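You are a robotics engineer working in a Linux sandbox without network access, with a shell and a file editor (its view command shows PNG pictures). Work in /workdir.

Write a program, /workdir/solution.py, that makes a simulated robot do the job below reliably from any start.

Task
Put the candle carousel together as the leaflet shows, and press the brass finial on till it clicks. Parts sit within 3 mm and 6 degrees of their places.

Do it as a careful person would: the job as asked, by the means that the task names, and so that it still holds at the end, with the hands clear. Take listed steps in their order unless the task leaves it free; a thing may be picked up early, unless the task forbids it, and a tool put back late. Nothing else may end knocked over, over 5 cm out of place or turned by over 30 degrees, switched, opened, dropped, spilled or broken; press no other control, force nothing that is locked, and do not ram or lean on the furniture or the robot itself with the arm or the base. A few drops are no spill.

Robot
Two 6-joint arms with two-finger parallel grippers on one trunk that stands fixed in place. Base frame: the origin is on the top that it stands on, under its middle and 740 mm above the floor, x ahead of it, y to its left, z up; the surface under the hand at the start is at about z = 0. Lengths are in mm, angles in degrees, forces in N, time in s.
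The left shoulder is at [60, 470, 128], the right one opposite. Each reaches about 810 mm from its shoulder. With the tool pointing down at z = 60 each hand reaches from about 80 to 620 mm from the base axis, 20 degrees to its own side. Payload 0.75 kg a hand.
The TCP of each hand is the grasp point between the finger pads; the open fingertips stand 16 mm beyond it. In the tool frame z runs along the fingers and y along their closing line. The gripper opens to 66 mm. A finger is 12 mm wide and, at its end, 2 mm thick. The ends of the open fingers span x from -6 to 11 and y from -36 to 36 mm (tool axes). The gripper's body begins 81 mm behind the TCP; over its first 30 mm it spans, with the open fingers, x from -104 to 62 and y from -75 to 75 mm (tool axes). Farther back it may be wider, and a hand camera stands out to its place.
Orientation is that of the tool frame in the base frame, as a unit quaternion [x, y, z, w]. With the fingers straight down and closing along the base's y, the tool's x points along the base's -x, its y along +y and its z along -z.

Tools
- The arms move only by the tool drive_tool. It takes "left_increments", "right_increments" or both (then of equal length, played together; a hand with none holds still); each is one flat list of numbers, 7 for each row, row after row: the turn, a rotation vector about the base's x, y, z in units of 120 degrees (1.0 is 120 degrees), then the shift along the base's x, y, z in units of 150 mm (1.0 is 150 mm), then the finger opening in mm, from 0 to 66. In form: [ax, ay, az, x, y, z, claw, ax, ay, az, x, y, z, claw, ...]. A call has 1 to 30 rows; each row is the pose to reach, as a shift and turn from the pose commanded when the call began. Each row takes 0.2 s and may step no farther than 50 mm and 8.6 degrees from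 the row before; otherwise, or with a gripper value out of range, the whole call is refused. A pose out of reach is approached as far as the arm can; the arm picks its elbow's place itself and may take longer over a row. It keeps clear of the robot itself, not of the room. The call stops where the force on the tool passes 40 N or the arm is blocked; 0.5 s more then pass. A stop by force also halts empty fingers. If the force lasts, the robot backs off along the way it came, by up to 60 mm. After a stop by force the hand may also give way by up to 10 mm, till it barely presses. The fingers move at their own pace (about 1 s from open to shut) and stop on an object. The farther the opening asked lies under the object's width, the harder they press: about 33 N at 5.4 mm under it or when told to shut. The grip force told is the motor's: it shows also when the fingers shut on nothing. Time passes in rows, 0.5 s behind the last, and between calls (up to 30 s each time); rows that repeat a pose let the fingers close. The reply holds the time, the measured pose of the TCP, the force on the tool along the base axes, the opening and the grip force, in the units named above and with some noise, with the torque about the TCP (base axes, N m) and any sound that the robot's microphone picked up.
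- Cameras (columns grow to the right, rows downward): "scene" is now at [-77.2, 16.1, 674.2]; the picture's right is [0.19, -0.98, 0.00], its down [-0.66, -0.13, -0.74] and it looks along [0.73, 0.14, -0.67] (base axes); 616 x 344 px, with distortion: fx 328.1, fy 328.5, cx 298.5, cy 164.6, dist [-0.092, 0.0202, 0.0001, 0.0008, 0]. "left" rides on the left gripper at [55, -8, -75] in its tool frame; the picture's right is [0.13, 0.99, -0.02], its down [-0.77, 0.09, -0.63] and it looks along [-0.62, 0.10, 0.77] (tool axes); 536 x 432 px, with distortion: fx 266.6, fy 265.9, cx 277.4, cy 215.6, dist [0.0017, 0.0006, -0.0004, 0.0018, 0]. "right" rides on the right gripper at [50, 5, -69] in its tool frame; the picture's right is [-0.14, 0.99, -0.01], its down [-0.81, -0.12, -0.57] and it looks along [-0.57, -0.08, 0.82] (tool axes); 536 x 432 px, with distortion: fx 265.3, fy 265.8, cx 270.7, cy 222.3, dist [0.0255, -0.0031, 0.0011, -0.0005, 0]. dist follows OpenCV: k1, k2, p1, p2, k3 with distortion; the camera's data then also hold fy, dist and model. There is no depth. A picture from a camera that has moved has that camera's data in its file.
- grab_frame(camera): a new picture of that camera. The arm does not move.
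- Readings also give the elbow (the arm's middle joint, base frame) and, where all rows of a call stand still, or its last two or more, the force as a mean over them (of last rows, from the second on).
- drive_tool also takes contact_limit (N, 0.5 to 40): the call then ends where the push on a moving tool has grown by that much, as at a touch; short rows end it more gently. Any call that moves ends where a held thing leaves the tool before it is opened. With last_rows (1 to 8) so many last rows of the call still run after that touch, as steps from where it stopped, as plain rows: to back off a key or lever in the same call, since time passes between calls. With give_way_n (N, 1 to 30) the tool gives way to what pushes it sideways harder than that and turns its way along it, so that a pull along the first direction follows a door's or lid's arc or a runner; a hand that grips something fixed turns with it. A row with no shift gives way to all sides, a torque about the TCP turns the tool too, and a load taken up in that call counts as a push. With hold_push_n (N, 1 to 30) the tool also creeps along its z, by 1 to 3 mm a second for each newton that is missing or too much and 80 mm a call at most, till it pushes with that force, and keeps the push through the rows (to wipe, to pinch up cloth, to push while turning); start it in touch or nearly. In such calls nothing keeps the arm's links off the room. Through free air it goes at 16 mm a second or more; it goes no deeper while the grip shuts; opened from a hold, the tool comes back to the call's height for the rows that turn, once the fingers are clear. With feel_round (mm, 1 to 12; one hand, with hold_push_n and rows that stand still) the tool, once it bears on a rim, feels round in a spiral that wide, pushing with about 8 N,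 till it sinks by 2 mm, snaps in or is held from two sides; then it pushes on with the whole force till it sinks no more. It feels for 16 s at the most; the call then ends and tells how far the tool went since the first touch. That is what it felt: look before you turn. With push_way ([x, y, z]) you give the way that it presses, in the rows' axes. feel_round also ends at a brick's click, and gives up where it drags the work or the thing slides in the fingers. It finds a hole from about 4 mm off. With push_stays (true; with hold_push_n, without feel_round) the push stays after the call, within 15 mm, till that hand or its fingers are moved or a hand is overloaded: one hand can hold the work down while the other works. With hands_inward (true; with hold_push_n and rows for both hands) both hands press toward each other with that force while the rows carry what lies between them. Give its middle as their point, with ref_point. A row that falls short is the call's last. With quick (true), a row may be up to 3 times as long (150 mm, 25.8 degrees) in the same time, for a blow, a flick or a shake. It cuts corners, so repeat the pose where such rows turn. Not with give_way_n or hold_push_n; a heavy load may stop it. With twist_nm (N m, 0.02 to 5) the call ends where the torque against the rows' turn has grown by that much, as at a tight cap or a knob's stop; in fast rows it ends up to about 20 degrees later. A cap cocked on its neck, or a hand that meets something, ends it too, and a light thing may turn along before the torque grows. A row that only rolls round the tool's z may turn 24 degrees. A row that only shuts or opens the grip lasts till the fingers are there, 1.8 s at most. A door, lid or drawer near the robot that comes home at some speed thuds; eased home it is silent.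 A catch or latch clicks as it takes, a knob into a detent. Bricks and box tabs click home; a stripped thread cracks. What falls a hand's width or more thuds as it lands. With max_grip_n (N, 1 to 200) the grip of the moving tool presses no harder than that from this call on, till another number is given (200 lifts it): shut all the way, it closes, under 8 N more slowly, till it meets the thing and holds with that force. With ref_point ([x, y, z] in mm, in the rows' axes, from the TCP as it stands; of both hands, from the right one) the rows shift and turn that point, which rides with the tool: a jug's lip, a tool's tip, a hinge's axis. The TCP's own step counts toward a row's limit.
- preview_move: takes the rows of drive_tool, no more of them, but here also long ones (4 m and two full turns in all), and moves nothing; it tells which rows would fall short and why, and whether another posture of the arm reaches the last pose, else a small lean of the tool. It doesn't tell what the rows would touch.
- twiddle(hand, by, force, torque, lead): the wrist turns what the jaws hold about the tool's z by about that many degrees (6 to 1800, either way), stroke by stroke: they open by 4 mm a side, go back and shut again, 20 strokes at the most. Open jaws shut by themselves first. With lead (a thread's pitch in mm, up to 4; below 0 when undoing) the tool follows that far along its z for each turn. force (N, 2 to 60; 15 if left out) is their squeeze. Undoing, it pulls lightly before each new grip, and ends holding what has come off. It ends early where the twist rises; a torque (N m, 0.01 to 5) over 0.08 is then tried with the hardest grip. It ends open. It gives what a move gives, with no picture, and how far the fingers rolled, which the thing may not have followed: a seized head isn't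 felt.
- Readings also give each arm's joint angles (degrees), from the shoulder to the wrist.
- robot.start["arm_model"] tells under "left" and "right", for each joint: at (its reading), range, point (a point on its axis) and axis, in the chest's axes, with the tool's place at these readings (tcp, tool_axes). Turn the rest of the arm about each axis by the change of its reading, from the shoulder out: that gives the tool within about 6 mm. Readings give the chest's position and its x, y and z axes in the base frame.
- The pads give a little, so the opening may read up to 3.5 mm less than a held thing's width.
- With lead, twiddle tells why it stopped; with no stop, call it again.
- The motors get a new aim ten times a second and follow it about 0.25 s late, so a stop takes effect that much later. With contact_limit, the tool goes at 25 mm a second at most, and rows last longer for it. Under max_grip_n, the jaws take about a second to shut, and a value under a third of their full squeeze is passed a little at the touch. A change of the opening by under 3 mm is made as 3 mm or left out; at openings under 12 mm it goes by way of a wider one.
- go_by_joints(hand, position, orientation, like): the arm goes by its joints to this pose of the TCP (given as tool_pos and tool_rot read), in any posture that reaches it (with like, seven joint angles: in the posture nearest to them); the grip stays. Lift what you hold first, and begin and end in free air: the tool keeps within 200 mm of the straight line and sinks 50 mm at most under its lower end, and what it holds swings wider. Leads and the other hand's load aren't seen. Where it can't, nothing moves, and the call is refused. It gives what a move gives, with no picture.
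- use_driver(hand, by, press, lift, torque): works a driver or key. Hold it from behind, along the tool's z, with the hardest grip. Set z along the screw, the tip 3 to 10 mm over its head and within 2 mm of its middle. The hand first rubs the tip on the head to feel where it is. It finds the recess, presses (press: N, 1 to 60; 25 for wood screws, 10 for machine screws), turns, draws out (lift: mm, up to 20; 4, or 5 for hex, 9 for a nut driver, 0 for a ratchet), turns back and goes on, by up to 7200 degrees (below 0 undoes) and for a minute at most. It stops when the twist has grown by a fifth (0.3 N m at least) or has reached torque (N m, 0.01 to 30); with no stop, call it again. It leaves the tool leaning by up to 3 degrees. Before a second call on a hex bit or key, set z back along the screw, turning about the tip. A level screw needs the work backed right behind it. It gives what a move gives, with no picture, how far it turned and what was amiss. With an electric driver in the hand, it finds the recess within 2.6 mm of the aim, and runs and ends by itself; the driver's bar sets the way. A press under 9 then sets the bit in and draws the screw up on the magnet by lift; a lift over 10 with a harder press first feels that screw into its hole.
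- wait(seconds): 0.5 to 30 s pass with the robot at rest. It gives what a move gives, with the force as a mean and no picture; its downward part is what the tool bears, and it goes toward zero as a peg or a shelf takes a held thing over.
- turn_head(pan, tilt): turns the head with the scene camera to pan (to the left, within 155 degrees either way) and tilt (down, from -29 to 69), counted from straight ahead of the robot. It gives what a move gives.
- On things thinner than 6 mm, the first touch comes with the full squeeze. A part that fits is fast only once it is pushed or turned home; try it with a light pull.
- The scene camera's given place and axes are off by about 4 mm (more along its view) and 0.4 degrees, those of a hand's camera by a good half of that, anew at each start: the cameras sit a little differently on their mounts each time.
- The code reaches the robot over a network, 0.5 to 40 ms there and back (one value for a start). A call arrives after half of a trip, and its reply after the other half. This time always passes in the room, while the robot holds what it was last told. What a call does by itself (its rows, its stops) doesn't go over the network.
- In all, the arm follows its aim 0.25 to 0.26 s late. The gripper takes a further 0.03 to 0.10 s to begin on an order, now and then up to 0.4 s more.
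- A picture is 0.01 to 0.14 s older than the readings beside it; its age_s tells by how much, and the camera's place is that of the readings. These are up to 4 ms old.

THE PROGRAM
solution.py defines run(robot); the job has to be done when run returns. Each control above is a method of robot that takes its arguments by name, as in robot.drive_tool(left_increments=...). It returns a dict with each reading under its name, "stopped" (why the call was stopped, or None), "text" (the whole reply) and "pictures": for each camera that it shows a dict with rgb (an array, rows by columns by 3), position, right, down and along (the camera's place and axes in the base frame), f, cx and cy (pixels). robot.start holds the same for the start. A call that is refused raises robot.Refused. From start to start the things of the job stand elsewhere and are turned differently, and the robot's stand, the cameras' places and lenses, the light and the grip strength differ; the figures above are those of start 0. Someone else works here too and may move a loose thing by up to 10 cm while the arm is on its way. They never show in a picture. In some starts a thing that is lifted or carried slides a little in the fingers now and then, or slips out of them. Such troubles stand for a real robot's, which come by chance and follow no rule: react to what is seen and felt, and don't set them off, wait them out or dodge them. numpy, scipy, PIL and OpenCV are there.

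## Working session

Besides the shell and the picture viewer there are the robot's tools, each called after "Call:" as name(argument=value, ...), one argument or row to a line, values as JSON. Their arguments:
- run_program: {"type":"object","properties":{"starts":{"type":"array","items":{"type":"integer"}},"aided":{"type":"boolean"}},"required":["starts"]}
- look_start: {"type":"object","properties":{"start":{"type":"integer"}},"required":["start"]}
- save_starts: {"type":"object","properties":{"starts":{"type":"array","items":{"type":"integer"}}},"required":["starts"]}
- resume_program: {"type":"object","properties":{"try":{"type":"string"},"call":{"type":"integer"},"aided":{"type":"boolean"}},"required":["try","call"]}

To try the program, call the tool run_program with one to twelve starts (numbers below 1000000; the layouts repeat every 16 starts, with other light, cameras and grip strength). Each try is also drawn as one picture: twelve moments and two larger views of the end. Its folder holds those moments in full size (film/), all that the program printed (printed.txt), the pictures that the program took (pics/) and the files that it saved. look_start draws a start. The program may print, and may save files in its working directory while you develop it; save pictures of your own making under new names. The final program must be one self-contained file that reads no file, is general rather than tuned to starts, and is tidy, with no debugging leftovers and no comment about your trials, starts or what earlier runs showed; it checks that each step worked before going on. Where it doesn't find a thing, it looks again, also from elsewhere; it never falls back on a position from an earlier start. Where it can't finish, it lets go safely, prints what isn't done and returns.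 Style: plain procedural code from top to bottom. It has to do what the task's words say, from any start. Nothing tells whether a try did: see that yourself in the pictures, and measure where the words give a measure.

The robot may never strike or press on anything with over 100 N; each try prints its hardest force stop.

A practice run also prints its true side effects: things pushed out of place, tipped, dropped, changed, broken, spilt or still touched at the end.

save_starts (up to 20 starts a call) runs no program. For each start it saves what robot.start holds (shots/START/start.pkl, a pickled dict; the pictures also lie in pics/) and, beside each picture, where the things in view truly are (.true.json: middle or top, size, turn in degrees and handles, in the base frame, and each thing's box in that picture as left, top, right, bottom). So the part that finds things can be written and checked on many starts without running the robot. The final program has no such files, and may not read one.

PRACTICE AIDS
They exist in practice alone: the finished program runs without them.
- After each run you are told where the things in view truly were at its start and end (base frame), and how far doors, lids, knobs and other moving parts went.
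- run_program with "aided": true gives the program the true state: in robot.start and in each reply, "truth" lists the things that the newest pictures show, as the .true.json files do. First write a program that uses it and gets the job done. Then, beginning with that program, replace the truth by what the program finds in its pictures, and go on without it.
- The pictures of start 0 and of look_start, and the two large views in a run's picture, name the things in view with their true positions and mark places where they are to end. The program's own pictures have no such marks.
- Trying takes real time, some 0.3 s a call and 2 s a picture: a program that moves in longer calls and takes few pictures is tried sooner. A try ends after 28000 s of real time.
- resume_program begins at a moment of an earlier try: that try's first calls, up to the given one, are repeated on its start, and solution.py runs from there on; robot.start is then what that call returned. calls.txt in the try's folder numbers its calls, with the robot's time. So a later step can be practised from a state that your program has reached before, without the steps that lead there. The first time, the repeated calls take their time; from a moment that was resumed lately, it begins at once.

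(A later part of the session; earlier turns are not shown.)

```bash
cd /workdir; ls -la dev dev/src; wc -l dev/src/*
```

```text
dev:
total 132
drwxr-xr-x 4 agent agent  4096 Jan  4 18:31 .
drwxr-xr-x 8 agent agent  4096 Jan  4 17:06 ..
-rw-r--r-- 1 agent agent  1862 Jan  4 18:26 anchor.py
-rw-r--r-- 1 agent agent  1188 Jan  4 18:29 armmodel.py
-rw-r--r-- 1 agent agent 10118 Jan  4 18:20 ba.py
-rw-r--r-- 1 agent agent  1659 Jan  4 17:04 base0.py
-rw-r--r-- 1 agent agent  1692 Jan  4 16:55 base1.py
-rw-r--r-- 1 agent agent  2927 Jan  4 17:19 cal.py
-rw-r--r-- 1 agent agent  2616 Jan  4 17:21 cal2.py
-rw-r--r-- 1 agent agent 10481 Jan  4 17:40 caldata.py
-rw-r--r-- 1 agent agent  4268 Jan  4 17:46 exp.py
-rw-r--r-- 1 agent agent  1250 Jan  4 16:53 k0.py
-rw-r--r-- 1 agent agent  1613 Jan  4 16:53 kin.py
-rw-r--r-- 1 agent agent  3082 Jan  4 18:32 lib.py
-rw-r--r-- 1 agent agent  1982 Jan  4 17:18 m_base.py
-rw-r--r-- 1 agent agent  1043 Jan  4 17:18 m_base2.py
-rw-r--r-- 1 agent agent  1489 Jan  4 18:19 m_finger.py
-rw-r--r-- 1 agent agent  4839 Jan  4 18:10 m_parts.py
-rw-r--r-- 1 agent agent  3814 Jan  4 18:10 m_trays.py
-rw-r--r-- 1 agent agent  3197 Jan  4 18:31 m_trays2.py
-rw-r--r-- 1 agent agent   829 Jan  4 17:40 mkcal.py
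-rw-r--r-- 1 agent agent   836 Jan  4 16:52 mont.py
drwxr-xr-x 2 agent agent  4096 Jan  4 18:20 old
-rw-r--r-- 1 agent agent   902 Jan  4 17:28 plot.py
drwxr-xr-x 2 agent agent  4096 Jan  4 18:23 src
-rw-r--r-- 1 agent agent   664 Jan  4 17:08 util.py
-rw-r--r-- 1 agent agent  1208 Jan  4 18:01 vw.py

dev/src:
total 72
drwxr-xr-x 2 agent agent  4096 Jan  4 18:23 .
drwxr-xr-x 4 agent agent  4096 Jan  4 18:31 ..
-rw-r--r-- 1 agent agent  2172 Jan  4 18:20 10_geometry.py
-rw-r--r-- 1 agent agent  6405 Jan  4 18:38 20_shapes.py
-rw-r--r-- 1 agent agent  6919 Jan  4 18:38 25_parts.py
-rw-r--r-- 1 agent agent  4241 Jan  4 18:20 30_kinematics.py
-rw-r--r-- 1 agent agent  6319 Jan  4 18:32 40_estimate.py
-rw-r--r-- 1 agent agent 10875 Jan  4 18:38 50_seeing.py
-rw-r--r-- 1 agent agent 12618 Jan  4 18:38 60_search.py
   79 dev/src/10_geometry.py
  122 dev/src/20_shapes.py
  126 dev/src/25_parts.py
   88 dev/src/30_kinematics.py
  142 dev/src/40_estimate.py
  210 dev/src/50_seeing.py
  209 dev/src/60_search.py
  976 total
```

```bash
cd /workdir; cat dev/src/10_geometry.py dev/src/20_shapes.py dev/src/25_parts.py
```

```text
"""Puts the candle carousel together in the leaflet's order and presses the finial home."""
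from itertools import product
from types import SimpleNamespace as Record

import cv2
import numpy as np
from scipy.spatial import ConvexHull, cKDTree
from scipy.spatial.transform import Rotation

# ---------------------------------------------------------------- poses

X, Y, Z = np.eye(3)
DEG = np.pi / 180
norm, inverse = np.linalg.norm, np.linalg.inv


def unit(v):
    v = np.asarray(v, float)
    return v / (norm(v, axis=-1, keepdims=True) + 1e-12)


def wrap(degrees, period=360):
    return (degrees + period / 2) % period - period / 2


def heading(v):
    return np.arctan2(v[..., 1], v[..., 0]) / DEG


def angle(a, b):
    return np.arccos(np.clip((unit(a) * unit(b)).sum(-1), -1, 1)) / DEG


def shift(v):
    T = np.zeros((*np.shape(v)[:-1], 4, 4)) + np.eye(4)
    T[..., :3, 3] = v
    return T


def twist(d):
    """Poses from shifts (mm) and rotation vectors (radians)."""
    d = np.array(d, float)
    T = shift(d[..., :3])
    T[..., :3, :3] = Rotation.from_rotvec(d[..., 3:].reshape(-1, 3)).as_matrix().reshape(*d.shape[:-1], 3, 3)
    return T


def untwist(T):
    return np.r_[T[:3, 3], Rotation.from_matrix(T[:3, :3]).as_rotvec()]


def turn(axis, degrees):
    x, y, z = axis
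    K = np.array([[0, -z, y, 0], [z, 0, -x, 0], [-y, x, 0, 0], [0, 0, 0, 0]])
    a = np.asarray(degrees, float)[..., None, None] * DEG
    return np.eye(4) + np.sin(a) * K + (1 - np.cos(a)) * (K @ K)


def apply(T, points):
    """One point, or rows of points, carried by one pose or by many."""
    if np.ndim(points) == 1:
        return T[..., :3, :3] @ points + T[..., :3, 3]
    return points @ T[..., :3, :3].swapaxes(-1, -2) + T[..., None, :3, 3]


def some(rows, count):
    """So many of the rows, evenly picked."""
    return rows[np.linspace(0, len(rows) - 1, count).round().astype(int)]


def adjoint(T):
    """Carries a small twist from the frame T to the frame that T is given in."""
    x, y, z = T[:3, 3]
    A = np.zeros((6, 6))
    A[:3, :3] = A[3:, 3:] = T[:3, :3]
    A[:3, 3:] = np.array([[0, -z, y], [z, 0, -x], [-y, x, 0]]) @ T[:3, :3]
    return A


# ---------------------------------------------------------------- building blocks of shapes

OUTLINE, CREASE, INNER, HOLE = range(4)
GREEN, ORANGE, RED, WALNUT, WHITE, BRASS, WOOD, GREY = range(8)  # the most telling colour first
COMPASS = unit([d for d in product((-1, 0, 1), repeat=3) if any(d)])


def edge_rows(point, along, first, second, outward, kind, colour):
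    """Edge samples: place, tangent (as long as the sample), both faces' normals, outward way, kind, colour."""
    columns = [c.reshape(-1, 3) for c in np.broadcast_arrays(point, along, first, second, outward)]
    return np.hstack(columns + [np.tile([kind, colour], (len(columns[0]), 1))])


def line(a, b, first, second, outward, kind, colour):
    count = max(1, round(norm(b - a, axis=-1).max() / 2))
    return np.vstack([edge_rows(a + (b - a) * (i + 0.5) / count, (b - a) / count, first, second, outward, kind, colour)
                      for i in range(count)])


def spokes(count, phase=0.0):
    a = (np.arange(count) + phase) * 2 * np.pi / count
    return np.c_[np.cos(a), np.sin(a), 0 * a]


def lathe(profile, colour, at=(0, 0, 0)):
    """A turned piece from its (radius, height) profile, bottom to top. A piece is (edges, convex solids)."""
    profile = np.array([(0, profile[0][1]), *profile, (0, profile[-1][1])], float)
    steps = np.diff(profile, axis=0)
    normals = unit(np.c_[steps[:, 1], -steps[:, 0]])
    edges, solids = [], []
    for (r, z), a, b in zip(profile[1:], normals, normals[1:]):
        bend = np.arctan2(a[0] * b[1] - a[1] * b[0], a @ b) / DEG
        if bend > 0 or bend < -50:
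            out = spokes(max(24, round(r) * 3))
            first, second = out * a[0] + Z * a[1], out * b[0] + Z * b[1]
            kind = CREASE if bend > 50 else OUTLINE if bend > 0 else INNER
            edges.append(edge_rows(at + out * r + Z * z, np.cross(Z, out) * 2 * np.pi * r / len(out),
                                   first, second, unit(first + second), kind, colour))
    for (r0, z0), (r1, z1), n in zip(profile[1:], profile[2:], normals[1:]):
        if z1 > z0 + 0.3:
            out = spokes(120 if r0 > 20 else 32)
            first, second = (spokes(len(out), phase) * n[0] + Z * n[1] for phase in (-0.5, 0.5))
            edges.append(line(at + out * r0 + Z * z0, at + out * r1 + Z * z1, first, second, unit(first + second),
                              OUTLINE, colour))
            out = spokes(32 if r0 > 20 else 12)
            solids.append((at + np.vstack([out * r0 + Z * z0, out * r1 + Z * z1]), colour))
    return np.vstack(edges), solids


def loft(bottom, top, colour):
    """A convex piece between two outlines that run anticlockwise as seen from the top."""
    bottom, top = np.array(bottom, float), np.array(top, float)
    sides = unit(np.cross(np.roll(bottom, -1, 0) - bottom, top - bottom))
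    up = unit(np.cross(top, np.roll(top, -1, 0)).sum(0))
    edges = []
    for i, after in enumerate(sides):
        side = sides[i - 1]
        edges += [line(top[i - 1], top[i], up, side, unit(side + up), CREASE, colour),
                  line(bottom[i - 1], bottom[i], -up, side, unit(side - up), CREASE, colour),
                  line(bottom[i], top[i], side, after, unit(side + after), CREASE if side @ after < 0.5 else OUTLINE,
                       colour)]
    return np.vstack(edges), [(np.vstack([bottom, top]), colour)]


def prism(corners, low, high, colour, T=np.eye(4)):
    return loft(*(apply(T, np.array([(x, y, z) for x, y in corners])) for z in (low, high)), colour)


def box(xs, ys, zs, colour, T=np.eye(4)):
    return prism([(xs[0], ys[0]), (xs[1], ys[0]), (xs[1], ys[1]), (xs[0], ys[1])], *zs, colour, T)


def hole(radius, at, facing=Z):
    out = spokes(20)
    return edge_rows(at + out * radius, np.cross(Z, out) * radius * np.pi / 10, facing, facing, out, HOLE, GREY), []


def square_hole(half, T):
    corners, outward = apply(T, spokes(4, 0.5) * half * 2 ** 0.5), spokes(4) @ T[:3, :3].T
    return line(np.roll(corners, 1, 0), corners, T[:3, 2], T[:3, 2], outward, HOLE, GREY), []


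def surface(corners, normals, offsets, pitch):
    """Points all over a convex solid."""
    ticks = [np.linspace(a, b, int((b - a) / pitch) + 2) for a, b in zip(corners.min(0), corners.max(0))]
    points = np.stack(np.meshgrid(*ticks), -1).reshape(-1, 3)
    points = points[abs((points @ normals.T - offsets).max(1)) < pitch / 2]
    for _ in range(3):
        beyond = points @ normals.T - offsets
        points = points - normals[beyond.argmax(1)] * beyond.max(1)[:, None]
    return points


def shape(*pieces, pitch=3.0):
    """Joins pieces: edge samples for the cameras, bounding planes for lines of sight, a skin for clearances."""
    edges = np.vstack([piece[0] for piece in pieces])
    solids, colours = zip(*(solid for piece in pieces for solid in piece[1]))
    faces = [np.vstack([unit(np.unique(ConvexHull(s).equations[:, :3].round(5) + 0.0, axis=0)), COMPASS])
             for s in solids]
    normals = np.array([np.resize(f, (max(map(len, faces)), 3)) for f in faces])
    offsets = np.array([(s @ n.T).max(0) for s, n in zip(solids, normals)])
    centres = np.array([(s.max(0) + s.min(0)) / 2 for s in solids])
    radii = np.array([norm(s - c, axis=1).max() for s, c in zip(solids, centres)])
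    for n, offset in zip(normals, offsets):
        for a, b in ((0.2, -0.02), (-0.02, 0.2)):
            edges = edges[((edges[:, :3] + a * edges[:, 6:9] + b * edges[:, 9:12]) @ n.T - offset).max(1) > 0]
    skins = [surface(*solid, pitch) for solid in zip(solids, normals, offsets)]
    skin, paint = np.vstack(skins), np.repeat(colours, [len(s) for s in skins])
    apart = np.unique((skin * 1.3 / pitch).round(), axis=0, return_index=True)[1]
    middle = skin[apart].mean(0)
    return Record(point=edges[:, :3], along=edges[:, 3:6], first=edges[:, 6:9], second=edges[:, 9:12],
                  outward=edges[:, 12:15], kind=edges[:, 15].astype(int), colour=edges[:, 16].astype(int),
                  normals=normals, offsets=offsets, centres=centres, radii=radii, corners=np.vstack(solids),
                  skin=skin[apart], paint=paint[apart], middle=middle, radius=norm(skin - middle, axis=1).max(),
                  aspects=None)


def outside(form, points):
    """How far points lie outside a shape; below zero they are inside."""
    return (np.einsum("kpc,nc->nkp", form.normals, points) - form.offsets).max(2).min(1)


# ---------------------------------------------------------------- the things of the job, at their nominal size

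def base_shape():
    cup = [(12.9, 24), (12.9, 26.2), (9.5, 28.2), (9.5, 37.1), (10.5, 39.2)]
    return shape(lathe([(102, 0), (105, 3), (105, 11), (101.9, 11.4), (101.9, 24)], WALNUT),
                 lathe([(11.9, 24), (11.9, 26.2)], BRASS), lathe([(4, 26.2), (4, 40), (2.7, 44.1)], GREY),
                 *(lathe(cup, BRASS, at) for at in spokes(4) * 86.1),
                 *(hole(8.27, at + Z * 39.2) for at in spokes(4) * 86.1),
                 *(hole(5.38, at + Z * 24) for at in spokes(4, 0.5) * 66.55))


def spindle_shape():
    return shape(lathe([(47, 0), (47, 11.6)], WHITE), lathe([(10.8, 11.6), (10.8, 21.7), (4.8, 29.7)], WOOD),
                 lathe([(4.8, 29.7), (4.8, 124), (3.35, 124), (3.35, 150.5), (1.5, 152)], BRASS),
                 hole(4.3, X * 30.5 + Z * 11.6), hole(4.3, Z * 11.6 - X * 30.5), hole(4.2, 0 * Z, -Z))


def toadstool_shape():
    return shape(lathe([(3.45, 0), (4.05, 1), (4.05, 9.4), (9.2, 9.4), (9.2, 15), (7.3, 37)], WHITE),
                 lathe([(13.9, 37), (13.9, 40.2), (12.6, 43.7), (8.9, 49.2), (1.3, 53)], ORANGE))


def tree_shape():
    return shape(lathe([(3.3, 0), (4, 1), (4, 9.5), (8, 9.5), (8, 12.6), (4.1, 13.8), (4.1, 19.5)], WOOD),
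                 lathe([(13, 19.5), (13, 22.4), (8.2, 35.6), (10.5, 35.6), (5.2, 49.7), (7.5, 49.7), (0.7, 70)], GREEN))


def pillar_shape():
    half = [(3.7, 0), (5, 1.8), (5, 12), (8.95, 12), (8.95, 20.1), (7, 23), (8.45, 27.7), (6.6, 35.7)]
    return shape(lathe([*half, (8.7, 64.5), *((r, 129 - z) for r, z in half[::-1])], WOOD))


def candle_shape():
    return shape(lathe([(6, 0), (7.05, 1.2), (7.05, 63.1), (3.1, 70.5)], RED))


def cross_shape():
    end = [(75.7, -11), (79, -7.7), (79, 7.7), (75.7, 11)]
    return shape(*(prism(end + [(-x, -y) for x, y in end], 0, 7.7, RED, turn(Z, a)) for a in (0, 90)),
                 *(hole(radius, at + Z * z, facing) for z, facing in ((0, -Z), (7.7, Z))
                   for radius, at in zip((6.2, 5.8, 5.8, 5.8, 5.8), (0 * Z, *spokes(4) * 66.55))))


def hub_shape():
    return shape(lathe([(26.5, 0), (26.5, 15.7)], RED), hole(3.7, Z * 15.7), hole(3.7, 0 * Z, -Z),
                 *(square_hole(3.37, turn(Z, a) @ shift([17.7, 0, 15.7])) for a in range(0, 360, 60)))


def vane_shape():
    side = [(52.5, 7.7), (73.9, 23.1), (82, 24.2), (94, 23), (99.7, 15.5)]
    return shape(box((-4.3, 53.9), (-5.72, 5.72), (0, 11.55), WOOD), box((-2.84, 2.84), (-2.84, 2.84), (-14.1, 0), WOOD),
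                 prism([(x, -y) for x, y in side] + side[::-1], -1.16, 1.16, WOOD, shift(Z * 5.6) @ turn(X, 29.2)))


def finial_shape():
    return shape(lathe([(9.3, 0), (9.3, 8.3), (5.9, 15.2), (9.3, 19.4), (10.7, 25.6), (9.35, 31.2), (5.3, 35.2),
                        (1, 37.2)], BRASS), hole(4, 0 * Z, -Z))


def tray_shape(xs, ys, *fittings):
    rims = [box(span, ys, (8.3, 12), WOOD) for span in ((xs[0], xs[0] + 4), (xs[1] - 4, xs[1]))]
    rims += [box(xs, span, (8.3, 12), WOOD) for span in ((ys[0], ys[0] + 4), (ys[1] - 4, ys[1]))]
    return shape(box(xs, ys, (0, 8), WOOD), *rims, *fittings, pitch=4)


def pillar_tray_shape():
    return tray_shape((-34, 269), (-39.3, 219.5), *(box((x - 12, x + 12), (-26, 206), (8.3, 21), WOOD) for x in (0, 65)),
                      *(box((130, 250), (y - 3.8, y + 3.8), (8.3, 18), WOOD) for y in (122, 182)))


def vane_tray_shape():
    return tray_shape((-129.5, 171.5), (-91.7, 165),
                      *(box((x + a, x + b), (-83.5, 83.5), (8.3, 25.8), WOOD)
                        for x in (0, 145) for a, b in ((-10, 10), (-51.7, -44.2))),
                      *(box((x - 12, x + 12), (123, 147), (8.3, 18), WOOD) for x in (-95, -30)),
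                      *(hole(4.3, np.array([x, 135, 18])) for x in (-95, -30)))


def leaflet_shape():
    return shape(box((-189, 0), (-211, 211), (0, 2), WHITE), box((-3, 0), (-211, 211), (2, 300), WHITE, turn(Y, -30)),
                 *(prism([(-182, 2), (-4, 2), (-126, 211)], -1, 1, WHITE, shift(Y * y) @ turn(X, 90))
                   for y in (-125, 125)), pitch=10)


def fingers_shape():
    """The outline of the wide open fingers, as the hand's own camera sees it."""
    pieces, facing = [], unit([0.6, 0, -0.8])
    for side in (1, -1):
        a, b, c, d, e = corners = np.array([(-21.49, 38.58, -40), (-1.26, 32.87, 15.61), (8.61, 32.87, 15.61),
                                            (8.61, 35.1, 15.61), (14.66, 48.78, -15)]) * [1, side, 1]
        edges = [line(*ends, facing, facing, outward, CREASE, GREY)
                 for ends, outward in (((a, b), -Y * side), ((b, c), -Y * side), ((d, e), X))]
        pieces.append((np.vstack(edges), [((corners + corners.mean(0)) / 2, GREY)]))
    return shape(*pieces)


SHAPES = {"base": base_shape, "pillar tray": pillar_tray_shape, "vane tray": vane_tray_shape, "leaflet": leaflet_shape,
          "spindle": spindle_shape, "toadstool": toadstool_shape, "tree": tree_shape, "pillar": pillar_shape,
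          "candle": candle_shape, "cross": cross_shape, "hub": hub_shape, "vane": vane_shape, "finial": finial_shape,
          "fingers": fingers_shape}
FIXED_SIZE = ("leaflet", "fingers")
FURNITURE = ("base", "pillar tray", "vane tray", "leaflet")
STEPS = (("spindle", 1), ("toadstool", 1), ("tree", 1), ("pillar", 4), ("candle", 4), ("cross", 1), ("hub", 1),
         ("vane", 6), ("finial", 1))

# The ways in which things can rest on a flat top.
RESTS = {name: turn(Y, tilts) for name, tilts in (
    ("spindle", (0, 107)), ("toadstool", (0, 80, 152)), ("tree", (0, 100)), ("pillar", (0, 90)), ("candle", (0, 90)),
    ("hub", (0, 90)), ("finial", (87, 0)), *((name, (0,)) for name in ("cross", *FURNITURE)))}
RESTS["vane"] = turn(Y, (10, 0, -15, 0, 0, 0)) @ turn(X, (-29, 0, -20, 165, -133, 40))

# Where each part belongs: what carries it, its poses there, and how far it slides in.
FIGURE_HOLES = ("spindle", shift([(30.5, 0, 2.2), (-30.5, 0, 2.2)]), 9.4)
HOMES = {"spindle": ("base", shift([Z * 26.2]), 17.9), "toadstool": FIGURE_HOLES, "tree": FIGURE_HOLES,
         "pillar": ("base", shift(spokes(4, 0.5) * 66.55 + Z * 12), 12),
         "candle": ("base", shift(spokes(4) * 86.1 + Z * 26.2), 13),
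         "cross": ("base", shift([Z * 129]) @ turn(Z, 45), 49.2), "hub": ("spindle", shift([Z * 124]), 28),
         "vane": ("hub", turn(Z, range(0, 360, 60)) @ shift([17.7, 0, 15.7]), 14.1),
         "finial": ("spindle", shift([Z * 140]), 12)}
FIGURE_BLOCKS = ("vane tray", shift([(-95, 135, 8.6), (-30, 135, 8.6)]), 9.4)
RACKS = {"toadstool": FIGURE_BLOCKS, "tree": FIGURE_BLOCKS,
         "pillar": ("pillar tray", shift([(0, 60 * k, 9) for k in range(4)]), 12),
         "candle": ("pillar tray", shift([(65, 60 * k, 8) for k in range(4)]), 13),
         "vane": ("vane tray", shift([(x, 62 * k, 26) for x in (0, 145) for k in (-1, 0, 1)]) @ turn(Z, 180), 14.1)}
```

```bash
cd /workdir; cat dev/src/30_kinematics.py dev/src/40_estimate.py
```

```text
# ---------------------------------------------------------------- the arms' kinematics

SHOULDERS = {"left": np.array([60.0, 470, 128]), "right": np.array([60.0, -470, 128])}
UPPER_ARM, FOREARM, HAND = np.array([59.55, 0, 300]), 300.0, 199.8
JOINTS = ((0 * Z, Z), (0 * Z, Y), (UPPER_ARM, Y), (FOREARM * Z, Z), (0 * Z, Y), (HAND * Z, Z))
LOWEST, HIGHEST = np.array([-110, -70, 27, -163, -93, -163]), np.array([110, 61, 160, 163, 115, 163])


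def frames(arm, joints):
    """The frames behind the six joints; the last one is the tool's. Takes any number of postures."""
    joints = np.asarray(joints, float)
    T, chain = shift(SHOULDERS[arm.name]), []
    for j, (reach, axis) in enumerate(JOINTS):
        T = T @ shift(reach) @ turn(axis, joints[..., j])
        chain.append(T)
    return np.stack(chain, -3)


def solve(arm, tool, bend=1):
    """Joint angles for tool poses, with the wrist bent to the given side; NaN where out of reach."""
    R = tool[..., :3, :3]
    x, y, z = np.moveaxis(tool[..., :3, 3] - R[..., 2] * HAND - SHOULDERS[arm.name], -1, 0)
    upper, crank = norm(UPPER_ARM), np.arctan2(UPPER_ARM[0], UPPER_ARM[2])
    cosine = (x * x + y * y + z * z - upper ** 2 - FOREARM ** 2) / (2 * upper * FOREARM)
    elbow = np.arccos(np.where(abs(cosine) <= 1, cosine, np.nan))
    lean = np.arctan2(np.hypot(x, y), z) - np.arctan2(FOREARM * np.sin(elbow), upper + FOREARM * cosine)
    joints = np.stack([np.arctan2(y, x), lean - crank, elbow + crank, 0 * x, 0 * x, 0 * x], -1) / DEG
    M = frames(arm, joints)[..., 2, :3, :3].swapaxes(-1, -2) @ R
    joints[..., 3] = np.arctan2(bend * M[..., 1, 2], bend * M[..., 0, 2]) / DEG
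    joints[..., 4] = bend * np.arccos(np.clip(M[..., 2, 2], -1, 1)) / DEG
    joints[..., 5] = np.arctan2(bend * M[..., 2, 1], -bend * M[..., 2, 0]) / DEG
    return joints


def leeway(joints):
    """How far postures are from the joints' ends and from a straight wrist, in degrees."""
    room = np.minimum(np.minimum(joints - LOWEST, HIGHEST - joints).min(-1), abs(joints[..., 4]) - 12)
    return np.nan_to_num(room, nan=-99)


def pointing(course, tilt, roll=0):
    """Tool orientation: tilted from straight down toward the course, then rolled about the fingers."""
    return turn(Z, course) @ turn(Y, 180 - tilt) @ turn(Z, roll)


# ---------------------------------------------------------------- the arms' bulk, as balls (x, y, z, radius)

def balls(radius, xs, ys, zs):
    """Balls whose middles fill the given spans."""
    ticks = [np.linspace(a, b, int(np.ceil((b - a) / radius)) + 1) for a, b in (xs, ys, zs)]
    return np.array([(*middle, radius) for middle in product(*ticks)])


def finger_balls():
    """One finger, with its pad's tip at y = 0."""
    layers = []
    for z in (14.3, 12, 9, 5.5, 1, -4, -10, -17, -25, -35, -46, -62):
        low, high, inner, outer = (np.interp(-z, (-15.6, 15, 30, 46, 60), side) for side in (
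            (-2, -13.5, -19.5, -26, -21), (9.5, 17, 22, 32, 24), (0, 3.1, 4.6, 6, 6), (2, 17, 24, 28, 28)))
        r = (outer - inner) / 2
        layers.append(balls(r * 1.1, (low + r, high - r), (inner + r * 1.1,) * 2, (z, z)))
    return np.vstack(layers)


FINGER = finger_balls()
GRIPPER = np.vstack([balls(13, (-9, 12), (-66, 66), (-89, -89)), balls(9, (28, 36), (0, 0), (-87, -87)),
                     balls(20, (-45, -2), (0, 0), (-117, -117)), balls(25, (-94, -72), (-4, 4), (-122, -116)),
                     balls(36, (0, 0), (0, 0), (-170, -150))])
LINKS = ((1, balls(45, (10, 10), (0, 0), (60, 290))), (2, balls(42, (0, 0), (0, 0), (0, 300))))


def hand_balls(arm, gap):
    """The gripper with its fingers and its camera, in the tool's frame."""
    finger = FINGER + [0, gap / 2, 0, 0]
    return np.vstack([finger, finger * [1, -1, 1, 1], GRIPPER, [*apply(arm.camera.pose, -14 * Z), 13]])


def carried(T, bulk):
    middles = apply(T, bulk[..., :3])
    return np.concatenate([middles, np.broadcast_to(bulk[..., 3:], (*middles.shape[:-1], 1))], -1)


def arm_balls(arm, joints, hand):
    """The whole arm in the room, for any number of postures, with the given balls at its tool."""
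    chain = frames(arm, joints)
    return np.concatenate([carried(chain[..., j, :, :], bulk) for j, bulk in ((5, hand), *LINKS)], -2)


# ---------------------------------------------------------------- where everything is
# One Kalman filter holds the kit's size and six errors for each thing: the parts, the table, the arms' joints,
# the cameras and the places from which the last pictures were taken. A thing's pose is given in its parent's frame.

SLOTS, KEPT_VIEWS = 52, 16


def new_thing(world, name, parent=None, pose=np.eye(4), mm=0.0, degrees=0.0):
    first = 1 + 6 * len(world.things)
    thing = Record(name=name, slot=slice(first, first + 6), shape=world.shapes.get(name), known=False)
    world.things.append(thing)
    put(world, thing, parent, pose, mm, degrees)
    return thing


def errors(mm, degrees):
    return np.r_[np.ones(3) * mm, np.ones(3) * degrees * DEG]


def put(world, thing, parent, pose, mm=0.0, degrees=0.0):
    """Forgets what was known of a thing's pose and starts anew."""
    thing.parent, thing.pose = parent, pose
    world.spread[thing.slot] = world.spread[:, thing.slot] = 0
    world.spread[thing.slot, thing.slot] = np.diag(errors(mm, degrees) ** 2)


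def place_of(thing):
    return thing.pose if thing.parent is None else place_of(thing.parent) @ thing.pose


def middle_of(thing):
    return apply(place_of(thing), thing.shape.middle)


def posture(arm):
    return arm.reading + arm.offsets


def leverage(world, thing):
    """How each error in the filter moves a thing in the room."""
    J = np.zeros((6, len(world.spread)))
    while thing is not None:
        if thing.name in SHOULDERS:
            chain = frames(thing, posture(thing))
            axes = np.array([T[:3, :3] @ axis for T, (_, axis) in zip(chain, JOINTS)])
            J[:, thing.slot] = np.c_[np.cross(chain[:, :3, 3], axes), axes].T
        else:
            J[:, thing.slot] = adjoint(place_of(thing))
        thing = thing.parent
    return J


def attach(world, thing, parent):
    """Lets a thing ride with another parent from where it is."""
    T = place_of(thing)
    F = adjoint(inverse(T)) @ (leverage(world, thing) - leverage(world, parent))
    world.spread[thing.slot] = F @ world.spread
    world.spread[:, thing.slot] = world.spread @ F.T
    thing.parent, thing.pose = parent, T if parent is None else inverse(place_of(parent)) @ T


def loosen(world, thing, mm, degrees, pivot=None):
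    """Allows that a thing has shifted and turned (room's axes), about its middle or the given point."""
    A = adjoint(inverse(place_of(thing)) @ shift(middle_of(thing) if pivot is None else pivot))
    world.spread[thing.slot, thing.slot] += A * errors(mm, degrees) ** 2 @ A.T


def correct(world, change):
    """Takes the estimated errors out of the size and the poses."""
    world.size *= 1 + change[0]
    for name, form in world.shapes.items():
        if name not in FIXED_SIZE:
            for field in ("point", "offsets", "centres", "radii", "corners", "skin", "middle", "radius"):
                setattr(form, field, getattr(form, field) * (1 + change[0]))
    for thing, step in zip(world.things, twist(change[1:].reshape(-1, 6))):
        if thing.name in SHOULDERS:
            thing.offsets = thing.offsets + change[thing.slot] / DEG
            thing.pose = frames(thing, posture(thing))[-1]
        else:
            thing.pose = thing.pose @ step


def tool_reading(reply, name):
    return twist([*reply[name + "_tool_pos"], *Rotation.from_quat(reply[name + "_tool_rot"]).as_rotvec()])


def camera_reading(picture):
    axes = np.array([picture["right"], picture["down"], picture["along"]]).T
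    return twist([*picture["position"], *Rotation.from_matrix(axes).as_rotvec()])


def take_readings(world, reply):
    """Follows the arms. A hand's small error of its own fades and comes anew as the arm travels."""
    world.reply = reply
    for arm in world.arms:
        joints = np.delete(reply[arm.name + "_joint angles"], 2) * arm.signs
        finer = solve(arm, tool_reading(reply, arm.name), 1 if joints[4] > 0 else -1)
        if abs(finer - joints).max() < 1:
            joints = finer
        kept, slot = np.exp(-norm(joints - arm.reading) / 60), arm.hand.slot
        arm.reading, arm.gap = joints, reply[arm.name + "_finger_gap"]
        arm.pose = frames(arm, posture(arm))[-1]
        arm.hand.pose = twist(untwist(arm.hand.pose) * kept)
        world.spread[slot] *= kept
        world.spread[:, slot] *= kept
        world.spread[slot, slot] += np.diag(errors(0.3, 0.1) ** 2) * (1 - kept ** 2)


def new_world(robot):
    world = Record(robot=robot, shapes={name: make() for name, make in SHAPES.items()}, size=1.0, things=[], arms=[],
                   spread=np.zeros((1 + 6 * SLOTS,) * 2), views=[], table_edges=[], random=np.random.default_rng(0))
    world.spread[0, 0] = 0.045 ** 2
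    world.table = new_thing(world, "table", mm=(0, 0, 8), degrees=(0.05, 0.05, 0))
    world.head = new_thing(world, "head", None, shift(robot.start["pictures"]["scene"]["position"]), 4, 0.4)
    for name, signs in (("left", (-1, 1, 1, -1, 1, -1)), ("right", (1,) * 6)):
        foot = new_thing(world, "foot", mm=(5, 3, 2.5), degrees=(0.3, 0.3, 0))
        arm = new_thing(world, name, foot, mm=np.array([0.8, 0.35, 0.35]) * DEG, degrees=2.3)
        arm.signs, arm.reading, arm.offsets, arm.load = np.array(signs), np.zeros(6), np.zeros(6), None
        arm.hand = new_thing(world, "hand", arm)
        mount = inverse(tool_reading(robot.start, name)) @ camera_reading(robot.start["pictures"][name])
        arm.camera = new_thing(world, "camera", arm.hand, mount, 2.5, 0.3)
        arm.fingers = new_thing(world, "fingers", arm.hand)
        world.arms.append(arm)
    world.parts = [new_thing(world, name, world.table) for name, count in STEPS for _ in range(count)]
    world.bodies = [new_thing(world, name, world.table) for name in FURNITURE] + world.parts
    take_readings(world, robot.start)
    return world


def named(world, name):
    return [body for body in world.bodies if body.name == name]


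def seats(world, name, table):
    """The places for a kind of part, from HOMES or RACKS, at the kit's size."""
    if name not in table:
        return []
    carrier, poses, depth = table[name]
    return [Record(carrier=body, pose=shift(pose[:3, 3] * (world.size - 1)) @ pose, depth=depth * world.size)
            for body in named(world, carrier) if body.known for pose in poses]
```

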